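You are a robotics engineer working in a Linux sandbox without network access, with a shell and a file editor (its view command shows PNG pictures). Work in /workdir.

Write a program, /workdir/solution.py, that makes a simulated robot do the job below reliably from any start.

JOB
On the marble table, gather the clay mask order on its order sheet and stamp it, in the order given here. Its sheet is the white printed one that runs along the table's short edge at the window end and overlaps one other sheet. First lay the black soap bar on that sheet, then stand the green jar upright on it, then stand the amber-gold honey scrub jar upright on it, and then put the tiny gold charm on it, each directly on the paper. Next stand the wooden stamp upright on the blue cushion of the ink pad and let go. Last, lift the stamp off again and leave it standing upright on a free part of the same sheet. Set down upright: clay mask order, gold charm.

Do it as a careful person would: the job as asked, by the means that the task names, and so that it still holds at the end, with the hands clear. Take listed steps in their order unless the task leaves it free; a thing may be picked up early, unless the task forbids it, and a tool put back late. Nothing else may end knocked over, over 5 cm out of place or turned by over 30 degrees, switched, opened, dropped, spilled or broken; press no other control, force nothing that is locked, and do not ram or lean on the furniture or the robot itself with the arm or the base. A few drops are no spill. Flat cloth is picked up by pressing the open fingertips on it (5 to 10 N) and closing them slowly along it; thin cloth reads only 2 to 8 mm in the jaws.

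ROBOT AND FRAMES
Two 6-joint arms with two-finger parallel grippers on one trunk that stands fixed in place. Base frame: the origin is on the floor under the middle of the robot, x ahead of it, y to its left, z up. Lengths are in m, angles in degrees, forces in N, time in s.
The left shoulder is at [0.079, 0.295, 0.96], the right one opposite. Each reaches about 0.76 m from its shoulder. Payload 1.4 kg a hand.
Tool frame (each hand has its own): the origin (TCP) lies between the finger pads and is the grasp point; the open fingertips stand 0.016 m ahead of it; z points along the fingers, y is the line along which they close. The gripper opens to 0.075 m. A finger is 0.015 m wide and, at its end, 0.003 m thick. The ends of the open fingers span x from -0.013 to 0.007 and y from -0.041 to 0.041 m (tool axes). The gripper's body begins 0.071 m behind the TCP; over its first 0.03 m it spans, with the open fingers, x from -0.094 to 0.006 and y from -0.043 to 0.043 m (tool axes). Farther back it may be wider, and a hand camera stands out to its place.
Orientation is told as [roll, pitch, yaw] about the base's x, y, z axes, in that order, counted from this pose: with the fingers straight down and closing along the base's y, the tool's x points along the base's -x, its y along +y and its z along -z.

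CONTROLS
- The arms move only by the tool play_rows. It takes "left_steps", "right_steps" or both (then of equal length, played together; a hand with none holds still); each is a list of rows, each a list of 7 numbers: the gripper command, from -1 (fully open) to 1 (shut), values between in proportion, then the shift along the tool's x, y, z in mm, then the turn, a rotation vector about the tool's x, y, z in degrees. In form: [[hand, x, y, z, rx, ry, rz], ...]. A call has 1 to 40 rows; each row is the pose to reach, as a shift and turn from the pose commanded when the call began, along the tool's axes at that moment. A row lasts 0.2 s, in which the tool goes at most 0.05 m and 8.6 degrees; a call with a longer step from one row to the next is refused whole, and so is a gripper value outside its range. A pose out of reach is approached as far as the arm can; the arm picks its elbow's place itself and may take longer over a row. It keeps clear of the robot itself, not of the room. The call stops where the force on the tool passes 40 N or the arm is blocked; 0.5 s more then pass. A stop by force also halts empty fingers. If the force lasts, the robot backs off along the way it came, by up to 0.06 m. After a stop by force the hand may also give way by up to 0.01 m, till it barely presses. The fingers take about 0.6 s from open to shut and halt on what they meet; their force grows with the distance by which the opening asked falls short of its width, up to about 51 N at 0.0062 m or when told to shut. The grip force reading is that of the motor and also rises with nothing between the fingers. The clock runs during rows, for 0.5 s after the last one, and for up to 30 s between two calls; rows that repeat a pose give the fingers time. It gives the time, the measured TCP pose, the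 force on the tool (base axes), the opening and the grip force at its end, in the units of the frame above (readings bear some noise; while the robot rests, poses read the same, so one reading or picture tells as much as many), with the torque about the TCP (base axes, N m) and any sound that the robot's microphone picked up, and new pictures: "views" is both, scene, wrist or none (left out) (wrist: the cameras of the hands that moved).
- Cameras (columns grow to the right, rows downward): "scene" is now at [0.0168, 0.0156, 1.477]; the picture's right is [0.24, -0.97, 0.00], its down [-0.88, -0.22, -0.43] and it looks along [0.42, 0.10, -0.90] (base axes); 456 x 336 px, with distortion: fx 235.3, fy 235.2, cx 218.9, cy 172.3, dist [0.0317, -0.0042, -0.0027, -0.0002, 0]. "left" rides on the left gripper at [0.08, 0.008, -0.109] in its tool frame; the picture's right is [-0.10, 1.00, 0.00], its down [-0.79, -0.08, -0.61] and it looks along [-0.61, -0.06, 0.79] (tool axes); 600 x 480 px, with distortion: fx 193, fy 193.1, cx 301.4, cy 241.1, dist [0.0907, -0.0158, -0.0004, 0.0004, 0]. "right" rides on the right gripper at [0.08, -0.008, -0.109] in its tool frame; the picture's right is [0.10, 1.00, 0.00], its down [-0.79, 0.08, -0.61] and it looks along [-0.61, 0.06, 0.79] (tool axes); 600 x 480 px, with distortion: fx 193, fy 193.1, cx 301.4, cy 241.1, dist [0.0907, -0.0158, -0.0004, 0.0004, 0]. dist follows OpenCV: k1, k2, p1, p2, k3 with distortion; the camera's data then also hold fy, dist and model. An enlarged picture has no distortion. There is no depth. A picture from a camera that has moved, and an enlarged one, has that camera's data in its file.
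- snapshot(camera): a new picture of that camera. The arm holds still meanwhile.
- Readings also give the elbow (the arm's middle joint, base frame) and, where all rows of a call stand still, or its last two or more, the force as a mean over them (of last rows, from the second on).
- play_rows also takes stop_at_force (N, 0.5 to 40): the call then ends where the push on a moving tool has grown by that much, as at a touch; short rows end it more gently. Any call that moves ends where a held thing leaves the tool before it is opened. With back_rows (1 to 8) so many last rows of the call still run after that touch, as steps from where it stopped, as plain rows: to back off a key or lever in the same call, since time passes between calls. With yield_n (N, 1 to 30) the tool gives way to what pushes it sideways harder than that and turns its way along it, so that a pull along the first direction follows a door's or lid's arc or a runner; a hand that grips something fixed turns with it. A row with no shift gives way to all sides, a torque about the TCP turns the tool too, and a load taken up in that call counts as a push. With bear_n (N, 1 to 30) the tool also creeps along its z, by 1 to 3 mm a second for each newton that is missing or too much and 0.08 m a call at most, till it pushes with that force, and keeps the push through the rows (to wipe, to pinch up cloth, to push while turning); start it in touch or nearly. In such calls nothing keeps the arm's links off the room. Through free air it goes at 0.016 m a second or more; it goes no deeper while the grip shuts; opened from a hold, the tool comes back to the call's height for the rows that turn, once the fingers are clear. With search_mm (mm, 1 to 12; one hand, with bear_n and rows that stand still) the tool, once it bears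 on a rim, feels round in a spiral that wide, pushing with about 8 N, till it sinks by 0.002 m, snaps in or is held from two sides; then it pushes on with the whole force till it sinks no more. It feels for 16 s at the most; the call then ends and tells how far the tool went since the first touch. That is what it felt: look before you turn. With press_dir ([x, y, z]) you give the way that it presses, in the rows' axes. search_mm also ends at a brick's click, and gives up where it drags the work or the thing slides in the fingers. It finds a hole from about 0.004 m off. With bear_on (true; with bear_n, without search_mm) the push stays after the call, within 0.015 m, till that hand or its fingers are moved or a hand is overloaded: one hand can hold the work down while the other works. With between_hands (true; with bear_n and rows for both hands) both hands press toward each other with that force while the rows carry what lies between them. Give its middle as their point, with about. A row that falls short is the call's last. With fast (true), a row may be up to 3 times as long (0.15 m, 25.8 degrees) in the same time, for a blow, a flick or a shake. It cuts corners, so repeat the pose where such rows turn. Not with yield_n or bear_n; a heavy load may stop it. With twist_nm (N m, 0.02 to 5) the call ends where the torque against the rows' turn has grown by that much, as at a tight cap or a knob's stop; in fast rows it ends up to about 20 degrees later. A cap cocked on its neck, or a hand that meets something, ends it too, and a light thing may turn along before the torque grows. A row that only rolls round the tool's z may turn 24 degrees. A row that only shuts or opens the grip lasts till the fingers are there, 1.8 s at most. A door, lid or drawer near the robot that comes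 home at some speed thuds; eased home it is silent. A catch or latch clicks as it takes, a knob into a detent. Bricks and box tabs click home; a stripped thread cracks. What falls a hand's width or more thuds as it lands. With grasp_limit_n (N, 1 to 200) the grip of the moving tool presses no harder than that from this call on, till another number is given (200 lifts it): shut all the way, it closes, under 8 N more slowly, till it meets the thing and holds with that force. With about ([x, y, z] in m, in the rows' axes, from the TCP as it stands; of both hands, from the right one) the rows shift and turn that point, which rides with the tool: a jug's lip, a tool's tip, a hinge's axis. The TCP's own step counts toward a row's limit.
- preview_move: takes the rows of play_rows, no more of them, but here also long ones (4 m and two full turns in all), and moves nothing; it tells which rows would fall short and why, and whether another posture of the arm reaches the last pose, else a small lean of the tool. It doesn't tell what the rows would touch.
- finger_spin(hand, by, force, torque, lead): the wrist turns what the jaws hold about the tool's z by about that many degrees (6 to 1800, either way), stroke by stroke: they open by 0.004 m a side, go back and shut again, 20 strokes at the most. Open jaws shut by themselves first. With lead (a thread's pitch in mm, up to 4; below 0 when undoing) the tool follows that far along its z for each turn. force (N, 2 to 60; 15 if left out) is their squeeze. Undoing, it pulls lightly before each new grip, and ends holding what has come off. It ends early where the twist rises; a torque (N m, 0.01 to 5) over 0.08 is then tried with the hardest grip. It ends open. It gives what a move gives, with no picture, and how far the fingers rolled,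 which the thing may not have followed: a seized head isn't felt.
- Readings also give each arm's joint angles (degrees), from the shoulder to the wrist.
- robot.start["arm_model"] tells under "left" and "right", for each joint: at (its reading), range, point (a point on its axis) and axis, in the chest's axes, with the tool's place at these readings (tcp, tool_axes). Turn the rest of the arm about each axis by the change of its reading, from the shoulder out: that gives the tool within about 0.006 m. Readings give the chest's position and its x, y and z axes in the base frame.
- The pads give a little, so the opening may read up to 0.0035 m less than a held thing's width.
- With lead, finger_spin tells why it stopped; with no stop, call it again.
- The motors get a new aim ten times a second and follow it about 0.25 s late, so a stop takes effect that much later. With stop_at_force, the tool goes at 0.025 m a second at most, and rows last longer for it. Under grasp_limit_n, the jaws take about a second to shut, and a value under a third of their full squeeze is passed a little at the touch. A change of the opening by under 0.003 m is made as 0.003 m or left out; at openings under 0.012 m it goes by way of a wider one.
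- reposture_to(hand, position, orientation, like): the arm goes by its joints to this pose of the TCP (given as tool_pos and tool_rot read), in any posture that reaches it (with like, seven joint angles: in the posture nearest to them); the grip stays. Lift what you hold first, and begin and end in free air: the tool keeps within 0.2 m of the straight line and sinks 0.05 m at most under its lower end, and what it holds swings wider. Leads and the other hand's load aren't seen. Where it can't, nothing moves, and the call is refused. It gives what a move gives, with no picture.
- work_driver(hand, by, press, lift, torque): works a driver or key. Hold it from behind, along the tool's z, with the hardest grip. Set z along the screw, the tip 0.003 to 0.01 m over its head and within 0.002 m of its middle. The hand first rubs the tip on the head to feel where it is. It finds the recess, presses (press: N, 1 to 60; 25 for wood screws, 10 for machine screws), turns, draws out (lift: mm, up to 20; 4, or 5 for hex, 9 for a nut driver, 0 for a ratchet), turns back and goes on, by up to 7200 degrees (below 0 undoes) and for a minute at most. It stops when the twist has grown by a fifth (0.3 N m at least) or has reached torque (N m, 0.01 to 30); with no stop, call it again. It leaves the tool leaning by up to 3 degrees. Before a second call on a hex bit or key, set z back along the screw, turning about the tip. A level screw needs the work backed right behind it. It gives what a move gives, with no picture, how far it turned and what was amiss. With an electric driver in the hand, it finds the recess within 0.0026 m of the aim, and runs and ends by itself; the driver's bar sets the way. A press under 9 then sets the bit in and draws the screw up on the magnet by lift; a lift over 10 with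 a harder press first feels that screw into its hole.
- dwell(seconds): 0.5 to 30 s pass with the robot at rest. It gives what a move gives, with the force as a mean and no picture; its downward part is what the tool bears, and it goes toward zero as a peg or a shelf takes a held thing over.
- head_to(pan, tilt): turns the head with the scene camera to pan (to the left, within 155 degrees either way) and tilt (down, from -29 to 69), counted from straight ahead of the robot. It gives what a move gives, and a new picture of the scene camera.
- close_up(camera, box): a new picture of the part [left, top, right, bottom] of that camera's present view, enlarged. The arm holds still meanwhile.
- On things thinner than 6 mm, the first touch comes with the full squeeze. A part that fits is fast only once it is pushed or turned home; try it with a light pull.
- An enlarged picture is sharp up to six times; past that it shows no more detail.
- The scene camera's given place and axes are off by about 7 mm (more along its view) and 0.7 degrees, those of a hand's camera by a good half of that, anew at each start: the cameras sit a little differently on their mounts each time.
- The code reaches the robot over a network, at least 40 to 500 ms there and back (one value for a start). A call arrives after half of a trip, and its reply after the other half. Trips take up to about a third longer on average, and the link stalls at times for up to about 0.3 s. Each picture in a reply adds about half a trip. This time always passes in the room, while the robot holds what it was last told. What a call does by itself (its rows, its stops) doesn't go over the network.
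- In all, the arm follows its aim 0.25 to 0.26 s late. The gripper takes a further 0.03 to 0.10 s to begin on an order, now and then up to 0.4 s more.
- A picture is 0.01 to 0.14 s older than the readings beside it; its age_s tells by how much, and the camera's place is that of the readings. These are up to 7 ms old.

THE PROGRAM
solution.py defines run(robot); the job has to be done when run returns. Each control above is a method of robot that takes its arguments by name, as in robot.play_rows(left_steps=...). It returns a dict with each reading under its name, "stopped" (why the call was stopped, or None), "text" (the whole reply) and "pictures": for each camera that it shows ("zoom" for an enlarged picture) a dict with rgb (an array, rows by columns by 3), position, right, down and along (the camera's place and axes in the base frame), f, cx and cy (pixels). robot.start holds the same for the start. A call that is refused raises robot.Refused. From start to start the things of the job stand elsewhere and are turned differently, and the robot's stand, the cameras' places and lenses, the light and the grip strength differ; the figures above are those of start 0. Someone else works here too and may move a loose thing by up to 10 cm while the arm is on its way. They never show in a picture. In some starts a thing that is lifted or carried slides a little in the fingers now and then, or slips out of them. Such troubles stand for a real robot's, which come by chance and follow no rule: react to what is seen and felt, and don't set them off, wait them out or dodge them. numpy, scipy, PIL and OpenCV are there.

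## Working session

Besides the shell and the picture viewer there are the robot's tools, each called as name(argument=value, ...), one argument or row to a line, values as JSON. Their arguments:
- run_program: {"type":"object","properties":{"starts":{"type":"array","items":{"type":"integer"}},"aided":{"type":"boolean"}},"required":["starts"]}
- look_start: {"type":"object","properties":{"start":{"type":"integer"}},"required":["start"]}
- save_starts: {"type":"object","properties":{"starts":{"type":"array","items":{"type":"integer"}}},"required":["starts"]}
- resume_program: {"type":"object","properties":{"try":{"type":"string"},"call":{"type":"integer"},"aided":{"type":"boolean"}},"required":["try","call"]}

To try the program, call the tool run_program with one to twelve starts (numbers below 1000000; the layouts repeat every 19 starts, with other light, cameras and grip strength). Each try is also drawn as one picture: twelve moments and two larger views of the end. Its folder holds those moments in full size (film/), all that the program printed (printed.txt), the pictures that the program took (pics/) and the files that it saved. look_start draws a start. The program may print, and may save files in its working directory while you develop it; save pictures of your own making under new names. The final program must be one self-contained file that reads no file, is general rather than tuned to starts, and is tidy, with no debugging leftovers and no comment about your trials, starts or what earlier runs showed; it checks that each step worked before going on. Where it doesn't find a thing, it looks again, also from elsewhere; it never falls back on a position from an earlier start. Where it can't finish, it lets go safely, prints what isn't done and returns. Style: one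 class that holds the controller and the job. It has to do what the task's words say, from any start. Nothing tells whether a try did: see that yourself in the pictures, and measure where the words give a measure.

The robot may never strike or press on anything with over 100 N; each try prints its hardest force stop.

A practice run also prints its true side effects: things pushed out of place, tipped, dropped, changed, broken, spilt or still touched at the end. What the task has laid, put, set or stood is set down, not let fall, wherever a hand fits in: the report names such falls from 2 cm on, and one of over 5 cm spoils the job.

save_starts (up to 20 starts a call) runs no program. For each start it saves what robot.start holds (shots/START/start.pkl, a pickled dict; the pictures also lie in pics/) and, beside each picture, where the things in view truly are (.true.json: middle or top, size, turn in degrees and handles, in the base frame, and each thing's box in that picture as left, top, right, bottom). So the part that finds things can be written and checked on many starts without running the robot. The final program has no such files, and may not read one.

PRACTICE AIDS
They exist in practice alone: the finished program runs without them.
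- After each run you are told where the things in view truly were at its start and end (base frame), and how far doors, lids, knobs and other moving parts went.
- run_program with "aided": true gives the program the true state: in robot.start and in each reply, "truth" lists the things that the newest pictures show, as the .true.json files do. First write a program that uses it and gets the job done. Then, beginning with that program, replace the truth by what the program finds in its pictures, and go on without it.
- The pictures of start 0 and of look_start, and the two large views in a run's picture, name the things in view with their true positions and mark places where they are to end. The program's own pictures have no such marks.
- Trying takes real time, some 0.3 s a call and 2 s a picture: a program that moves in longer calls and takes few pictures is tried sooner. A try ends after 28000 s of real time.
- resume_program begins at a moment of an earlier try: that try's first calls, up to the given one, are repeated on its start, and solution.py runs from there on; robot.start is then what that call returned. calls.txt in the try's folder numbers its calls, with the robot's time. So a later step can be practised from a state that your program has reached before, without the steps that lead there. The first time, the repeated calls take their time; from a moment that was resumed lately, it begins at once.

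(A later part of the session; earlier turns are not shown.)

```bash
cd /workdir; ls; wc -l src/*.py; cat src/60_job.py
```

```text
dev
pics
runs
shots
solution.py
src
src_bak1
src_bak2
src_bak3
src_bak4
src_bak5
start0
v
   74 src/10_head.py
  102 src/20_shapes.py
  258 src/30_vision.py
  171 src/40_find.py
  117 src/45_hand.py
  208 src/50_plan.py
  569 src/60_job.py
 1499 total


# ---------------------------------------------------------------- the controller and the job

STEPS = (("soap", "order sheet"), ("green jar", "order sheet"), ("amber jar", "order sheet"),
         ("charm", "order sheet"), ("stamp", "ink pad"), ("stamp", "order sheet"))
INKING = STEPS[4]
THINGS = ("ink pad", *JARS, "soap", "stamp", "charm")
PARKING = {"left": ([0.22, 0.5, 1.0], 0.8), "right": ([0.22, -0.5, 1.0], -0.8)}
# Turn aside from the sheet, reach, and the hand's own turn and tilt.
CALIBRATION_POSES = ((0.0, 0.42, 0.0, 0.1), (0.2, 0.5, -0.5, 0.4), (-0.2, 0.48, 0.5, 0.3), (0.0, 0.5, 0.0, 0.2))
CLEAR_OUTLINE = 0.48  # the share of a thing's outline that lies on edges of the picture if it stands as mapped
ATTEMPTS = 6
SETBACKS = (RuntimeError, ValueError)  # what a move or a check raises, and what a fit to a poor picture may


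class MaskOrder:
    """Drives the two arms through the steps. After a setback the hands withdraw and the step is tried anew."""

    def __init__(self, robot):
        self.robot, self.reading = robot, robot.start
        self.arms = [self.new_arm(side) for side in SHOULDERS]
        self.table, self.mat, self.sheets = None, None, []
        self.things, self.last_seen, self.clutter = {}, {}, []
        self.head_fix = Record(pos=np.zeros(3), rot=np.eye(3))
        self.done = []
        self.random = np.random.default_rng(0)

    # ------------------------------------------------------------ moving

    def call(self, control, **arguments):
        try:
            reply = getattr(self.robot, control)(**arguments)
        except self.robot.Refused as refusal:
            raise RuntimeError(f"{control} was refused: {refusal}") from refusal
        self.reading = {**self.reading, **reply}
        return reply

    def new_arm(self, side):
        joints, tool = self.read_joints(side), self.read_tool(side)
        camera = view_of(self.reading["pictures"][side])
        return Record(side=side, command=tool, command_known=False, target=joints, sense=np.zeros(6), bias=np.zeros(6),
                      opening=FULL_OPENING, clear_opening=FULL_OPENING, held=None, taken_at=None,
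                      errors=np.zeros(15), doubt=np.diag(ERROR_SPREAD ** 2), seen_at=joints,
                      mount=Record(pos=to_local(tool, camera.pos), rot=tool.rot.T @ camera.rot))

    def nearer_arm(self, spot):
        return min(self.arms, key=lambda arm: np.linalg.norm(spot - SHOULDERS[arm.side]))

    def read_tool(self, side):
        rot = Rotation.from_euler("xyz", self.reading[f"{side}_tool_rot"], degrees=True).as_matrix()
        return Record(pos=np.array(self.reading[f"{side}_tool_pos"]), rot=rot @ FINGERS_DOWN)

    def read_joints(self, side):
        """The six joints, counted as in LINKS and made to agree with the finer reading of the TCP."""
        angles, sign = np.radians(self.reading[f"{side}_joint angles"]), -1 if side == "left" else 1
        joints = (angles[[0, 1, 3, 4, 5, 6]] - [0, 0, 0, 0, np.pi / 2, 0]) * [sign, 1, 1, 1, sign, sign]
        rates = error_rates(side, joints, np.zeros(15))[3:, :6]
        missing = self.read_tool(side).pos - tool_pose(side, joints).pos
        return joints + rates.T @ np.linalg.solve(rates @ rates.T + 0.002 * np.eye(3), missing)

    def tool(self, arm):
        """Where the tool truly is, as far as is known."""
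        return tool_pose(arm.side, self.read_joints(arm.side), arm.errors)

    def commands_for(self, arm, path):
        """Poses to command, one a row, for a path of the joints; each aims ahead by what friction holds back."""
        poses = [arm.command]
        for joints in path:
            arm.sense, arm.target = np.clip(arm.sense + (joints - arm.target) / 0.001, -1, 1), joints
            reach = np.linalg.norm((poses[-1].pos - SHOULDERS[arm.side])[:2])
            aim = tool_pose(arm.side, joints + arm.bias + arm.sense * (FRICTION[0] + (reach - 0.5) * FRICTION[1]))
            spin, shift = twist_between(aim, poses[-1]).reshape(2, 3)
            rows = int(max(np.linalg.norm(spin) / 0.145, np.linalg.norm(shift) / 0.048)) + 1
            poses += [Record(pos=aim.pos + share * shift, rot=turn(share * spin) @ aim.rot)
                      for share in np.arange(rows)[::-1] / rows]
        return poses[1:]

    def play(self, arm, path, **options):
        """Take the joints along a path, with the fingers going to the arm's opening."""
        poses = self.commands_for(arm, path)
        for first in range(0, len(poses), 40):
            rows, start = [], arm.command
            for arm.command in poses[first:first + 40]:
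                spin, shift = twist_between(start, arm.command).reshape(2, 3) @ start.rot
                rows.append(np.hstack([1 - 2 * arm.opening / FULL_OPENING, 1000 * shift, np.degrees(spin)]).tolist())
            reply = self.call("play_rows", **{f"{arm.side}_steps": rows}, **options)
            if reply["stopped"] or "short by" in reply["text"]:
                arm.command, arm.target = self.read_tool(arm.side), self.read_joints(arm.side)
                arm.command_known, arm.sense, arm.bias = False, np.zeros(6), np.zeros(6)
                raise RuntimeError(f"the {arm.side} arm didn't get there: {reply['stopped'] or 'out of reach'}")

    def follow(self, arm, waypoints, step=0.024, **options):
        """Go through joint waypoints at so many metres a row, easing in and out."""
        waypoints = np.vstack([arm.target, waypoints])
        fine = np.vstack([np.linspace(a, b, 8, endpoint=False) for a, b in zip(waypoints, waypoints[1:])] + [waypoints[-1]])
        poses = tool_pose(arm.side, fine)
        spins = Rotation.from_matrix(poses.rot[1:] @ poses.rot[:-1].transpose(0, 2, 1)).magnitude()
        rows = np.cumsum(np.append(0, np.maximum(np.linalg.norm(np.diff(poses.pos, axis=0), axis=1) / step, spins / 0.085)))
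        count = int(rows[-1]) + 3
        paces = np.minimum(np.minimum(np.arange(count) + 1, count - np.arange(count)) / 2.5, 1.0)
        marks = np.cumsum(paces) / paces.sum() * rows[-1]
        self.play(arm, np.transpose([np.interp(marks, rows, column) for column in fine.T]), **options)

    def line_to(self, arm, pos, rot, step=0.012, **options):
        """Go straight to a pose."""
        start = tool_pose(arm.side, arm.target, arm.errors)
        shares = np.linspace(0, 1, 7)[1:, None]
        self.follow(arm, joints_for(arm.side, start.pos + shares * (pos - start.pos),
                                    turn(shares * turn_between(start.rot, rot)) @ start.rot, arm.errors), step, **options)

    def descend(self, arm, pos, rot, heights):
        """Sink toward a pose by stages in free air, making up at each for what the arm lagged at the last."""
        for height in heights:
            joints = self.read_joints(arm.side)
            arm.bias, arm.target = np.clip(arm.bias + arm.target - joints, -0.03, 0.03), joints
            self.line_to(arm, pos + height * UP, rot, 0.008)

    def press(self, arm, pos, rot, depth):
        """Aim below a pose, and a little back, so that the soft arm presses down without skidding forward."""
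        self.line_to(arm, pos - depth * (UP + 0.9 * rot[:, 2] * [1, 1, 0]), rot, 0.004)

    def touch_down(self, arm, pos, rot):
        """Sink to a pose and on, till what lies below holds the hand back."""
        self.descend(arm, pos, rot, [0.016, 0.008])
        self.line_to(arm, pos, rot, 0.004)
        for depth in (0.007, 0.012, 0.018):
            self.press(arm, pos, rot, depth)
            self.note("touch", arm, pos, depth)
            if self.tool(arm).pos[2] > pos[2] - depth + 0.004:
                break

    def travel(self, arm, pos, rot, balls):
        """Rise no higher than it takes to pass everything even with a sagging arm, and cross to above a pose."""
        start, obstacles = tool_pose(arm.side, arm.target, arm.errors), self.obstacles(self.things)
        ends = [(start.pos, start.rot), (pos, rot)]
        for level in np.arange(0.025, 0.2, 0.008):
            raised = [p + max(level - height_of(placed(balls, p, r)), 0) * UP for p, r in ends]
            path = np.linspace(*[joints_for(arm.side, p, r, arm.errors) for p, (_, r) in zip(raised, ends)], 30)
            swept = tool_pose(arm.side, path, arm.errors)
            swept = placed(balls, swept.pos - 0.008 * UP, swept.rot)
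            if min(clearance(swept, obstacles).min(), height_of(swept).min()) > 0.012:
                break
        if raised[0][2] > start.pos[2] + 0.001:
            self.line_to(arm, raised[0], start.rot)
            if self.tool(arm).pos[2] < raised[0][2] - 0.006:
                self.descend(arm, raised[0], start.rot, [0.0])
        self.follow(arm, path[-1:], 0.016 if arm.held else 0.024)

    def set_opening(self, arm, opening, **options):
        arm.opening = opening
        self.play(arm, [arm.target] * 3, **options)
        return self.reading[f"{arm.side}_opening"]

    def park(self, arm):
        """Go out of the head's view. Rows count from the commanded pose, so one in doubt is set outright here."""
        pos, heading = PARKING[arm.side]
        joints = joints_for(arm.side, np.array(pos), leaning(heading, 0.0))
        if np.abs(joints - arm.target).max() > 0.02:
            self.follow(arm, [joints])
        if not arm.command_known:
            orientation = Rotation.from_matrix(arm.command.rot @ FINGERS_DOWN).as_euler("xyz", degrees=True)
            self.call("reposture_to", hand=arm.side, position=arm.command.pos.tolist(), orientation=orientation.tolist(),
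                      like=list(self.reading[f"{arm.side}_joint angles"]))
            arm.command_known = True

    # ------------------------------------------------------------ seeing

    def flat_things(self):
        return [self.table] + self.sheets + ([self.mat] if self.mat else [])

    def picture(self, camera, box=None):
        if box is None:
            return view_of(self.call("snapshot", camera=camera)["pictures"][camera])
        return view_of(self.call("close_up", camera=camera, box=box)["pictures"]["zoom"])

    def hand_picture(self, arm):
        view = self.picture(arm.side)
        view.joints = self.read_joints(arm.side)
        return view

    def close_ups(self, camera, view, spots, radius):
        """Enlarged pictures that reach so far to the sides of some spots."""
        size, views = np.array(view.blind.shape[::-1]), []
        for spot in spots:
            half = np.minimum(radius * view.focal[0] / np.linalg.norm(spot - view.pos) / size[0], 0.5) * size
            middle = np.clip(project(view, spot), half, size - half)
            views.append(self.picture(camera, np.round(np.append(middle - half, middle + half)).astype(int).tolist()))
        return views

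    def head_top_view(self, whole):
        """The near end of the table as the head sees it, enlarged and stitched."""
        views = [whole] + self.close_ups("scene", whole, to_world(self.table, grid([0.3], [0.0], [0.0])), 0.55)
        views += self.close_ups("scene", whole, to_world(self.table, grid([0.13], [-0.28, 0.0, 0.28], [0.0])), 0.24)
        top = top_view([carried(self.head_fix, view) for view in views], 0.00125)
        read_colours(top)
        return top

    def find_workplace(self):
        """Find the table and the sheets, and correct the head camera's tilt and height by their known sizes."""
        for pan, tilt in ((0, 52), (20, 48), (-20, 48), (0, 40), (50, 50), (-50, 50)):
            whole = view_of(self.call("head_to", pan=pan, tilt=tilt)["pictures"]["scene"])
            rough = top_view([whole], 0.003)
            read_colours(rough)
            self.table = find_table(rough)
            top = self.head_top_view(whole)
            self.table = find_table(top)
            self.sheets = find_sheets(top, self.table)
            if not self.sheets:
                continue
            nominal = Record(pos=top.pos, rot=top.rot)
            freedoms = [freedom(top, np.array([0.012, 0.012, 0, 0, 0, 0.012]))]
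            freedoms += [freedom(thing, SLIDING) for thing in self.flat_things()]
            fit = fit_edges(top, self.flat_things(), freedoms, (24, 16, 12, 8, 6, 4, 3, 3))
            if min(fit.support.values()) > 0.35:
                self.head_fix = motion_between(nominal, top)
                self.mat = find_mat(top, self.table)
                return top
        raise RuntimeError("the table with the order sheet is not to be seen")

    def map_things(self, top):
        """Find the things and whatever else is in the way."""
        self.last_seen.update(self.things)
        self.things = {}
        for name in THINGS:
            thing = find_thing(name, top, self.table, list(self.things.values()), self.last_seen.get(name))
            if thing is not None:
                self.things[name] = thing
        things = list(self.things.values())
        fit = fit_edges(top, self.flat_things() + things, [freedom(thing, SLIDING) for thing in self.sheets + things])
        for thing in things:
            thing.support = fit.support[thing.name]
        if fit.support["order sheet"] < 0.35:
            self.sheets = find_sheets(top, self.table) or self.sheets
            fit_edges(top, self.flat_things() + things, [freedom(sheet, SLIDING) for sheet in self.sheets])
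        self.clutter = find_clutter(top, self.table, [TRUNK] + things + self.flat_things()[3:])
        self.note("map", None, fit, None)

    def look(self, arm, view=None):
        """Learn where a hand truly is by matching the map to its camera's picture."""
        view = view or self.hand_picture(arm)
        drift = np.diag(ERROR_DRIFT ** 2) * min(np.abs(view.joints - arm.seen_at).sum() + 0.1, 1.5)
        arm.seen_at, tool = view.joints, tool_pose(arm.side, view.joints, arm.errors)
        view.pos, view.rot = to_world(tool, arm.mount.pos), tool.rot @ arm.mount.rot
        mask_hand(view, tool, self.reading[f"{arm.side}_opening"])
        if arm.held:
            view.blind |= silhouette(view, [carried(tool, arm.held)], 8)
        rates = error_rates(arm.side, view.joints, arm.errors)
        fit = self.match(view, tool, rates, arm.doubt + drift)
        if fit.share < 0.72:
            wider = self.match(view, tool, rates, arm.doubt + np.diag((4 * ERROR_DRIFT) ** 2))
            fit = wider if wider.share > fit.share + 0.03 else fit
        if fit.matched:
            arm.errors, arm.doubt = arm.errors + fit.correction, fit.doubt
        return fit

    def match(self, view, tool, rates, doubt):
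        """Fit a hand camera to the map, and tell what that says about the arm's errors and their covariance."""
        root = np.linalg.cholesky(rates @ doubt @ rates.T)
        camera, things = Record(**vars(view)), [Record(**vars(thing)) for thing in self.things.values()]
< truncated lines 283-297 >
...40
            if fit.points[other] >= points and fit.support[other] < (0.55 if other == name and not lenient else 0.3):
                raise RuntimeError(f"the {other} is not where it was")
        if not fit.matched and not lenient:
            raise RuntimeError(f"the {arm.side} hand's view doesn't agree with the map")
        if name in self.things:
            self.things[name] = fit.things[name]

    def calibrate(self, arm):
        """Look at the sheet from several places, to learn the camera's mount and the arm's errors."""
        ahead = self.sheets[0].pos - SHOULDERS[arm.side]
        bearing, views, shift, matches = np.arctan2(ahead[1], ahead[0]), [], None, 0
        for attempt in range(9):
            aside, reach, heading, tilt = CALIBRATION_POSES[attempt % len(CALIBRATION_POSES)]
            pos = SHOULDERS[arm.side] + turn_about(2, bearing + aside) @ [reach, 0, 0.01 * attempt - 0.03]
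            self.follow(arm, [joints_for(arm.side, pos, leaning(bearing + heading, tilt))])
            views.append(self.hand_picture(arm))
            if shift is None and len(views) >= 3:
                shift = fingertip_shift(views, arm.mount)
                if shift is not None:
                    arm.mount.pos = arm.mount.pos - shift
            while views and shift is not None:
                matches += self.look(arm, views.pop(0)).matched
            if matches >= 3:
                self.note("text", None, f"mount {shift * 1000} after {attempt + 1}", None)
                return self.park(arm)
        raise RuntimeError(f"the {arm.side} hand's camera doesn't recognise the table")

    def inspect(self, spot):
        """A top view round a spot by the nearer hand's camera, and that camera's own view; or None."""
        arm = self.nearer_arm(spot)
        ahead = (spot - SHOULDERS[arm.side])[:2]
        pos = on_table(SHOULDERS[arm.side][:2] + unit(ahead) * np.clip(np.linalg.norm(ahead), 0.25, 0.48), 0.17)
        for other in self.arms:
            if other is not arm:
                self.park(other)
        self.follow(arm, [joints_for(arm.side, pos, leaning(np.arctan2(ahead[1], ahead[0]), 0.15), arm.errors)])
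        fit = self.look(arm)
        top = top_view([fit.view], 0.00125)
        cells = pixel_on_table(top, np.dstack(np.meshgrid(*[np.arange(n) for n in top.blind.shape[::-1]])))
        top.blind |= np.linalg.norm((cells - top.pos)[..., :2], axis=-1) > 0.35
        covered = silhouette(top, self.flat_things()[1:] + list(self.things.values()), 4)
        bare = (table_margin(self.table, cells) > 0) & (covered == 0)
        if not fit.matched or (bare & (top.blind == 0)).sum() < 2000:
            return None
        read_colours(top, bare)
        return top, fit.view

    def search(self, name):
        """Look for a thing with the hand cameras: where it was or seems to be, then all over the table's end."""
        best = self.things.pop(name, None)
        clues = [thing.pos for thing in (self.last_seen.get(name), best) if thing]
        sweep = to_world(self.table, grid([0.1, 0.28], [-0.4, -0.2, 0.0, 0.2, 0.4], [0.0]))
        for top, view in filter(None, map(self.inspect, clues + list(sweep))):
            others = list(self.things.values())
            thing = find_thing(name, top, self.table, others, self.last_seen.get(name))
            self.note("search", None, top, thing)
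            if thing:
                thing.support = fit_edges(view, others + [thing], [freedom(thing, SLIDING)]).support[name]
                if thing.support > CLEAR_OUTLINE:
                    best = thing
                    break
        if best:
            self.things[name] = best
        for arm in self.arms:
            self.park(arm)

    def survey(self):
        """Map the table anew from the head, and check with the hands on what is missing, unclear or seems moved."""
        expected = dict(self.things)
        self.map_things(self.head_top_view(self.picture("scene")))
        for name in ("ink pad", *GRIPS):
            found, before = self.things.get(name), expected.get(name)
            if not found or found.support < CLEAR_OUTLINE or (before and np.linalg.norm(found.pos - before.pos) > 0.02):
                self.search(name)

    # ------------------------------------------------------------ the job

    def obstacles(self, things):
        return [TRUNK] + self.clutter + list(things.values())

    def surface(self, name):
        """A surface to set things on, and the flat things that cover parts of it."""
        return (self.sheets[0], self.flat_things()[2:]) if name == "order sheet" else (self.things[name], [])

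    def plan(self, steps):
        """The way to do the first of some steps that leaves most room for the others."""
        things, names, choices = dict(self.things), [], []
        for name, onto in steps:
            found = []
            if name in things and (onto in self.things or onto == "order sheet"):
                thing = things.pop(name)
                for arm in self.arms:
                    grips = grips_on(thing, arm, self.obstacles(things), self.random)
                    if len(grips.cost):
                        found.append(transfers(thing, arm, grips, *self.surface(onto), self.obstacles(things), self.random))
            if any(len(ways.cost) for ways in found):
                ways = Record(**{key: np.concatenate([vars(ways)[key] for ways in found]) for key in vars(found[0])})
                names.append(name)
                choices.append(subset(ways, ways.cost < ways.cost.min() + 15))
                if onto == "ink pad":
                    things[name] = set_down_as(name, subset(ways, ways.cost.argmin()))
            elif not names:
                return None
        return best_first_way(names, choices)

    def approach(self, arm, name, way, lenient):
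        """Bring the open fingers round a thing, looking on the way whether it is still where it was."""
        grip, thing = GRIPS[name], self.things[name]
        offset, rot = way.grip_pos - thing.pos, way.grip_rot
        arm.opening, arm.clear_opening, hand = grip.opening, grip.opening, hand_balls(grip.opening)
        self.travel(arm, way.grip_pos + (TRAVEL_HEIGHT - height_of(placed(hand, way.grip_pos, rot))) * UP, rot, hand)
        self.check_view(arm, name, lenient)
        top = max(to_world(thing, part.corners)[:, 2].max() for part in thing.solids) - TABLE_Z
        hover = top + 0.015 - height_of(placed(hand[hand[:, 3] == 0], way.grip_pos, rot))
        for slack in (1.0, 1.0, 1.3, 1.6):
            self.descend(arm, self.things[name].pos + offset, rot, [hover])
            self.check_view(arm, name, lenient)
            if grip.floor:
                self.descend(arm, self.things[name].pos + offset, rot, [0.009, 0.001])
            else:
                self.touch_down(arm, self.things[name].pos + offset, rot)
            self.check_view(arm, name, True)
            self.note("at", arm, self.things[name].pos + offset, name)
            if np.linalg.norm(self.tool(arm).pos - self.things[name].pos - offset) < slack * grip.tolerance:
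                return
        raise RuntimeError(f"the fingers don't get round the {name}")

    def draw_nearer(self, name):
        """Slide a flat thing that lies too far out to be gripped toward the robot, with the fingertips on its top."""
        thing, arm = self.things[name], self.nearer_arm(self.things[name].pos)
        others = {other: body for other, body in self.things.items() if other != name}
        drag = best_drag(thing, arm, self.table, self.obstacles(others) + self.sheets, self.random)
        if drag is None:
            raise RuntimeError(f"the {name} is out of reach")
        self.note("text", None, f"DRAG {drag.pos} {drag.shift} {np.degrees(drag.spin):.0f} {drag.cost:.1f}", None)
        arm.opening = arm.clear_opening = DRAGGING_OPENING
        self.travel(arm, drag.pos + 0.04 * UP, drag.rot, hand_balls(arm.opening))
        self.check_view(arm, name, False)
        self.descend(arm, drag.pos, drag.rot, [0.016, 0.008, 0.0])
        for pos, rot in ((drag.pos, drag.rot), (drag.end_pos, drag.end_rot)):
            self.press(arm, pos, rot, DRAG_DEPTH[0])
            self.note("drag", arm, pos, name)

    def grasp(self, arm, name, way):
        grip = GRIPS[name]
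        width = self.set_opening(arm, 0.0, grasp_limit_n=grip.force)
        self.note("grip", arm, way.grip_pos, name)
        if not 0.7 * grip.width < width + 0.002 < grip.width + 0.014:
            raise RuntimeError(f"the fingers shut to {1000 * width:.0f} mm on the {name}")
        arm.taken_at, self.last_seen[name] = self.tool(arm), self.things.pop(name)
        arm.held = Record(**vars(self.last_seen[name]))
        arm.held.pos, arm.held.rot = to_local(arm.taken_at, arm.held.pos), way.rot.T @ turn_about(2, way.yaw)

    def carry(self, arm, pos, rot):
        """Bring the held thing to above a pose of the tool."""
        load = placed(balls_of(arm.held), arm.held.pos, arm.held.rot)
        self.travel(arm, pos, rot, np.vstack([hand_balls(GRIPS[arm.held.name].width), load]))

    def set_down(self, arm, pos, rot):
        """Lower the held thing till it stands. Only the soap is pressed, as pressing drags and ripples the paper."""
        if arm.held.name == "soap":
            self.touch_down(arm, pos, rot)
        else:
            self.descend(arm, pos, rot, [0.016, 0.008, 0.003, 0.0])
        self.note("down", arm, pos, arm.held.name)
        thing = carried(self.tool(arm), arm.held)
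        thing.pos[2], thing.rot = (pos + rot @ arm.held.pos)[2], turn_about(2, yaw_of(thing.rot))
        self.things[thing.name], arm.held = thing, None

    def settle(self, arm):
        """Let a thing that has been set down sink flat in a slack grip, while the hand presses on."""
        aim = tool_pose(arm.side, arm.target, arm.errors)
        self.set_opening(arm, 0.0, grasp_limit_n=1)
        self.press(arm, aim.pos, aim.rot, 0.006)
        self.set_opening(arm, self.call("dwell", seconds=10.0)[f"{arm.side}_opening"] + 0.005)

    def let_go(self, arm):
        """Stop pressing, open the fingers by stages, and lift their tips off the paper before the last."""
        arm.held, arm.target = None, self.read_joints(arm.side)
        width = self.set_opening(arm, arm.opening)
        for opening in (width + 0.003, width + 0.008):
            self.set_opening(arm, np.clip(opening, 0.013, FULL_OPENING))
        tool = self.tool(arm)
        self.line_to(arm, tool.pos + 0.004 * UP, tool.rot)
        self.set_opening(arm, arm.clear_opening)
        self.note("open", arm, self.tool(arm).pos, "")

    def put(self, arm, onto, way, lenient):
        """Carry the held thing to its place, look whether that is still free, and set it down."""
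        place = to_local(self.surface(onto)[0], way.place)
        self.carry(arm, way.pos, way.rot)
        if lenient:
            self.look(arm)
        else:
            self.check_view(arm, onto, lenient)
        self.set_down(arm, to_world(self.surface(onto)[0], place) - way.rot @ arm.held.pos, way.rot)

    def put_back(self, arm, in_place):
        """Set the held thing down where it was taken, or else right below the hand."""
        pos, rot = arm.taken_at.pos, arm.taken_at.rot
        if in_place:
            tool = self.tool(arm)
            pos, rot = np.append(tool.pos[:2], pos[2]), tool.rot
        else:
            self.carry(arm, pos, rot)
            self.look(arm)
        self.set_down(arm, pos, rot)

    def withdraw(self, arm, in_place):
        """Put back what the hand still holds, let go, rise straight up out of the things, and park."""
        if arm.held and self.call("dwell", seconds=1.0)[f"{arm.side}_opening"] > GRIPS[arm.held.name].width / 3:
            self.put_back(arm, in_place)
        if arm.opening < arm.clear_opening:
            self.let_go(arm)
        tool = self.tool(arm)
        rise = TRAVEL_HEIGHT - height_of(placed(hand_balls(arm.opening), tool.pos, tool.rot))
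        if rise > 0.005:
            self.line_to(arm, tool.pos + rise * UP, tool.rot)
        self.park(arm)

    def clear_hands(self):
        for attempt in range(4):
            try:
                for arm in self.arms:
                    self.withdraw(arm, in_place=attempt > 1)
                return
            except SETBACKS as setback:
                print(f"Setback: {setback}.")
        raise RuntimeError("the hands don't get clear")

    def stands_on(self, name, onto):
        if name not in self.things or (onto != "order sheet" and onto not in self.things):
            return False
        thing = self.things[name]
        return room_on(*self.surface(onto), to_world(thing, balls_of(thing)[:, :3])) > -0.004

    def review(self, latest):
        """Strike out the steps whose things aren't where they belong; the latest must also show its upright outline."""
        self.done = [step for step in self.done if step == INKING or self.stands_on(*step)]
        if latest in self.done and not (self.stands_on(*latest) and self.things[latest[0]].support > CLEAR_OUTLINE):
            self.done.remove(latest)

    def steps_left(self):
        return [step for step in STEPS if step not in self.done]

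    def do_step(self, name, onto, lenient):
        way = self.plan(self.steps_left())
        if way is None and name == "soap" and name in self.things:
            return self.draw_nearer(name)
        if way is None:
            raise RuntimeError(f"there is no way to bring the {name} to the {onto}")
        arm = next(arm for arm in self.arms if arm.side == way.side)
        self.note("plan", arm, way, name)
        self.approach(arm, name, way, lenient)
        self.grasp(arm, name, way)
        self.put(arm, onto, way, lenient)
        self.done.append((name, onto))
        if name == "soap":
            self.settle(arm)

    def note(self, *what):
        pass

    def work(self):
        """Take the steps in order. One counts as done once it is seen to be, and while it stays so."""
        self.clear_hands()
        self.map_things(self.find_workplace())
        for arm in self.arms:
            self.calibrate(arm)
        self.survey()
        tried = []
        while self.steps_left() and tried.count(self.steps_left()[0]) < ATTEMPTS:
            step = self.steps_left()[0]
            try:
                self.do_step(*step, lenient=tried.count(step) > 1)
            except SETBACKS as setback:
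                print(f"Setback: {setback}.")
                self.note("text", None, setback, None)
            tried.append(step)
            self.clear_hands()
            self.survey()
            self.review(step)

    def run(self):
        try:
            self.work()
        except SETBACKS as failure:
            print(f"Giving up: {failure}.")
        for name, onto in self.steps_left():
            print(f"Not done: the {name} onto the {onto}.")


def run(robot):
    MaskOrder(robot).run()
```

```bash
cd /workdir; cat src/50_plan.py
```

```text
# ---------------------------------------------------------------- choosing grips and places

# anchor: the point of the tool that comes to that height on the thing's axis; floor: least height of the
# fingertips, which at 0 rest on the table; width: of the thing between the pads; opening: of the fingers on
# their way down and up; tolerance: how far off the hand may be when it shuts.
JAR_GRIP = dict(anchor=(0, 0, 0.002), floor=0.004, width=0.053, opening=0.075, force=25, tolerance=0.006)
GRIPS = {
    "soap": Record(**{**JAR_GRIP, "width": 0.055, "floor": 0.005}, height=0.012),
    "green jar": Record(**JAR_GRIP, height=0.04),
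    "amber jar": Record(**JAR_GRIP, height=0.044),
    "charm": Record(anchor=(0.002, 0, 0.014), floor=0.0, width=0.01, opening=0.032, force=10, tolerance=0.004, height=0.0),
    "stamp": Record(**{**JAR_GRIP, "width": 0.028, "opening": 0.055}, height=0.057),
}
TRUNK = Record(name="trunk", pos=np.zeros(3), rot=np.eye(3), solids=[block(0.3, 0.8, 0.8, 0.95, step=1.0)])
TRAVEL_HEIGHT = 0.11  # of the empty hand's lowest point above the table
DRAGGING_OPENING = 0.034
FAR = 0.04  # clearances beyond this aren't told apart


def balls_of(thing):
    """Points all over a thing, as balls in its frame."""
    points = np.vstack([part.at for part in thing.solids])
    points = points[np.argsort(-np.linalg.norm(points - points.mean(0), axis=1))]
    points = points[np.unique(points // 0.014, axis=0, return_index=True)[1]]
    return np.column_stack([points, np.zeros(len(points))])


def placed(balls, pos, rot):
    """Balls at one or many poses."""
    centres = balls[:, :3] @ np.swapaxes(rot, -1, -2) + pos[..., None, :]
    return np.concatenate([centres, np.broadcast_to(balls[:, 3:], centres.shape[:-1] + (1,))], -1).astype(np.float32)


def outside(thing, part, points, upright_faces_only=False):
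    """How far points lie outside a part of a thing, at the least."""
    local = to_local(thing, points)
    if part.is_round:
        low, high = part.corners.min(0), part.corners.max(0)
        gaps = np.stack([np.hypot(local[..., 0], local[..., 1]) - high[0],
                         np.maximum(low[2] - local[..., 2], local[..., 2] - high[2])])
        return np.linalg.norm(np.maximum(gaps, 0), axis=0) + np.minimum(gaps.max(0), 0)
    planes = part.planes[np.abs(part.planes[:, 2]) < 0.01] if upright_faces_only else part.planes
    return (local @ planes[:, :3].T + planes[:, 3]).max(-1)


def clearance(balls, things):
    """The least gap between each set of balls and the things."""
    gaps = np.full(balls.shape[:-1], FAR)
    for thing in things:
        corners = to_world(thing, np.vstack([part.corners for part in thing.solids]))
        low, high = corners.min(0), corners.max(0)
        near = np.ones(gaps.shape, bool)
        for axis in range(3):
            near &= np.abs(balls[..., axis] - (low + high)[axis] / 2) < (high - low)[axis] / 2 + FAR + balls[..., 3]
        close = balls[near]
        for part in thing.solids:
            gaps[near] = np.minimum(gaps[near], outside(thing, part, close[:, :3]) - close[:, 3])
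    return gaps.min(-1)


def height_of(balls):
    """Height of the lowest of each set of balls above the table."""
    return (balls[..., 2] - balls[..., 3]).min(-1) - TABLE_Z


def room_on(surface, covers, points):
    """How far each set of points stays inside a surface and away from the flat things that cover it."""
    room = -outside(surface, surface.solids[0], points, True)
    for cover in covers:
        room = np.minimum(room, outside(cover, cover.solids[0], points, True))
    return room.min(-1)


def shortfall(value, least, ample):
    """A cost that is nothing from an ample value on, ten near the least, and prohibitive below that."""
    return np.where(value < least, np.inf, 10 * np.clip((ample - value) / (ample - least), 0, 1) ** 2)


def posture_cost(arm, pos, rot):
    """Joints near their ends, an outstretched elbow and a hand turned far aside all cost."""
    joints = joints_for(arm.side, pos, rot, arm.errors)
    raised = joints_for(arm.side, pos + TRAVEL_HEIGHT * UP, rot, arm.errors)
    raised[..., 2] = joints[..., 2]
    margin = np.minimum(joint_margin(joints), joint_margin(raised))
    return (0.4 * shortfall(margin, 0.0, 0.15) + 0.2 * shortfall(joints[..., 2], 0.0, 1.2)
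            + 0.6 * (joints[..., 5] + arm.errors[5]) ** 2)


def hand_cost(hand, pos, rot, obstacles):
    """The cost of the hand's nearness to things, and of its camera's nearness to the table."""
    balls = placed(hand, pos, rot)
    return (shortfall(clearance(balls, obstacles), 0.004, 0.022)
            + shortfall(height_of(balls[:, hand[:, 3] > 0]), 0.003, 0.018))


def subset(options, keep):
    return Record(**{key: values[keep] for key, values in vars(options).items()})


def cheapest(ways, count):
    """The cheapest few possible ways at each spot."""
    order = np.lexsort([ways.cost, ways.spot])
    rank = np.arange(len(order)) - np.searchsorted(ways.spot[order], ways.spot[order])
    return subset(ways, order[(rank < count) & np.isfinite(ways.cost[order])])


def grips_on(thing, arm, obstacles, random, count=2500):
    """Tool poses that take a thing, with their costs."""
    grip, radial = GRIPS[thing.name], thing.pos - SHOULDERS[arm.side]
    tilt = np.radians(random.uniform(-15, 53, count))
    heading = np.arctan2(radial[1], radial[0]) + np.clip(random.normal(0, 0.8, count), -2, 2)
    skew, cant, along = np.zeros((3, count))
    if thing.name == "soap":
        skew, cant, along = np.clip(random.normal(0, 0.5, (3, count)), -1, 1) * [[0.28], [0.14], [0.018]]
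        heading += wrap(yaw_of(thing.rot) - heading, np.pi) + skew
    rot = leaning(heading, tilt, cant)
    pos = thing.pos + grip.height * UP + along[:, None] * thing.rot[:, 0] - rot @ grip.anchor
    hand = hand_balls(grip.opening)
    pos[:, 2] += np.maximum(grip.floor - height_of(placed(hand[hand[:, 3] == 0], pos, rot)), 0)
    cost = (posture_cost(arm, pos, rot) + (tilt - 0.2) ** 2
            + (skew / 0.14) ** 2 + (cant / 0.08) ** 2 + (along / 0.014) ** 2)
    grips = subset(Record(pos=pos, rot=rot, yaw=yaw_of(thing.rot) + skew, cost=cost), np.isfinite(cost))
    grips.cost += hand_cost(hand, grips.pos, grips.rot, obstacles)
    return subset(grips, np.isfinite(grips.cost))


def transfers(thing, arm, grips, surface, covers, obstacles, random, count=15000):
    """Ways to set a thing, taken by one of some grips, down on a surface; the cheapest few at each spot."""
    corners = surface.solids[0].corners
    spots = grid(*[np.arange(-(n // 0.012), n // 0.012 + 1) * 0.012 for n in corners.max(0)[:2]], [corners[:, 2].max()])
    spots = to_world(surface, spots)
    spots = spots[room_on(surface, covers, spots[:, None]) > 0.018]
    odds = np.exp(-(grips.cost - grips.cost.min()) / 2)
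    grip, spot = random.choice(len(odds), count, p=odds / odds.sum()), random.integers(len(spots), size=count)
    spin = random.uniform(-1, 1, count) * random.choice([0.5, 2.0], count)
    swing = turn_about(2, spin)
    ways = Record(spot=spot, place=spots[spot], yaw=grips.yaw[grip] + spin, side=np.full(count, arm.side, object),
                  grip_pos=grips.pos[grip], grip_rot=grips.rot[grip], rot=swing @ grips.rot[grip],
                  pos=spots[spot] + np.einsum("nij,nj->ni", swing, grips.pos[grip] - thing.pos))
    ways.cost = (grips.cost[grip] + posture_cost(arm, ways.pos, ways.rot) + 0.3 * spin ** 2
                 + 3 * np.linalg.norm(ways.place - thing.pos, axis=1))
    ways = subset(ways, np.isfinite(ways.cost))
    ways.balls = placed(balls_of(thing), ways.place, turn_about(2, ways.yaw))
    ways.cost += shortfall(room_on(surface, covers, ways.balls[..., :3]), 0.003, 0.022)
    ways = cheapest(ways, 20)
    hand = hand_balls(GRIPS[thing.name].opening)
    others = [other for other in obstacles if other is not surface]
    ways.cost += hand_cost(hand, ways.pos, ways.rot, obstacles) + shortfall(clearance(ways.balls, others), 0.004, 0.022)
    ways = cheapest(ways, 4)
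    ways.balls = np.concatenate([ways.balls, placed(hand, ways.pos, ways.rot),
                                 placed(hand, ways.grip_pos, ways.grip_rot)], axis=1)
    return ways


def best_drag(thing, arm, table, obstacles, random, count=8000):
    """Tool poses from and to which the fingertips best draw a flat thing nearer and turn it end on; or None."""
    radial, hand = thing.pos - SHOULDERS[arm.side], hand_balls(DRAGGING_OPENING)
    bearing, spin = np.arctan2(radial[1], radial[0]), random.uniform(-0.6, 0.6, count)
    rot = leaning(bearing - spin / 2 + random.normal(0, 0.15, count), np.radians(random.uniform(0, 58, count)))
    aside, shift = random.uniform(-1, 1, (2, count, 3)) * [1, 1, 0] * [[[0.025]], [[0.09]]]
    pos = thing.pos + aside + thing.solids[0].corners[:, 2].max() * UP - rot @ (0.0065, 0.0, 0.016)
    tips = placed(hand[hand[:, 2] > 0.015], pos, rot)[..., :3]
    reach = np.linalg.norm((radial + shift)[:, :2], axis=1) + 0.06 * wrap(yaw_of(thing.rot) + spin - bearing, np.pi) ** 2
    drags = Record(pos=pos, rot=rot, shift=shift, spin=spin,
                   cost=150 * reach + shortfall(room_on(thing, [], tips), 0.002, 0.01))
    for share in (0.0, 1.0, 0.67, 0.33):
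        drags = subset(drags, np.isfinite(drags.cost))
        if len(drags.cost) == 0:
            return None
        swing, middle = turn_about(2, share * drags.spin), thing.pos + share * drags.shift
        pos, rot = middle + np.einsum("nij,nj->ni", swing, drags.pos - thing.pos), swing @ drags.rot
        drags.cost += (posture_cost(arm, pos, rot) + hand_cost(hand, pos, rot, obstacles)) / 4
        if share:
            balls = placed(balls_of(thing), middle, swing @ thing.rot)
            room = np.minimum(clearance(balls, obstacles), table_margin(table, balls[..., :3]).min(1))
            drags.cost += share * shortfall(room, 0.002, 0.025)
        if share == 1:
            drags.end_pos, drags.end_rot = pos, rot
    return subset(drags, drags.cost.argmin()) if np.isfinite(drags.cost.min()) else None


def set_down_as(name, way):
    thing = thing_at(name, way.place, way.yaw)
    thing.pos = way.place.copy()
    return thing


def best_first_way(names, choices, width=16):
    """Of the ways for each of some steps, the first one of the sequence that crowds its things least."""
    plans = [Record(cost=0.0, things={}, first=None)]
    for name, ways in zip(names, choices):
        gaps, grown = {}, []
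        for plan in plans:
            others = [thing for thing in plan.things.values() if thing.name != name]
            for thing in others:
                if id(thing) not in gaps:
                    gaps[id(thing)] = clearance(ways.balls, [thing])
            gap = np.min([gaps[id(thing)] for thing in others] + [np.full(len(ways.cost), FAR)], axis=0)
            cost = plan.cost + ways.cost + np.minimum(shortfall(gap, 0.004, 0.022), 40)
            for _ in range(6):
                way = subset(ways, cost.argmin())
                grown.append(Record(cost=cost.min(), first=plan.first or way,
                                    things={**plan.things, name: set_down_as(name, way)}))
                cost[np.linalg.norm(ways.place - way.place, axis=1) < 0.02] += 1000
        plans = sorted(grown, key=lambda plan: plan.cost)[:width]
    return plans[0].first
```

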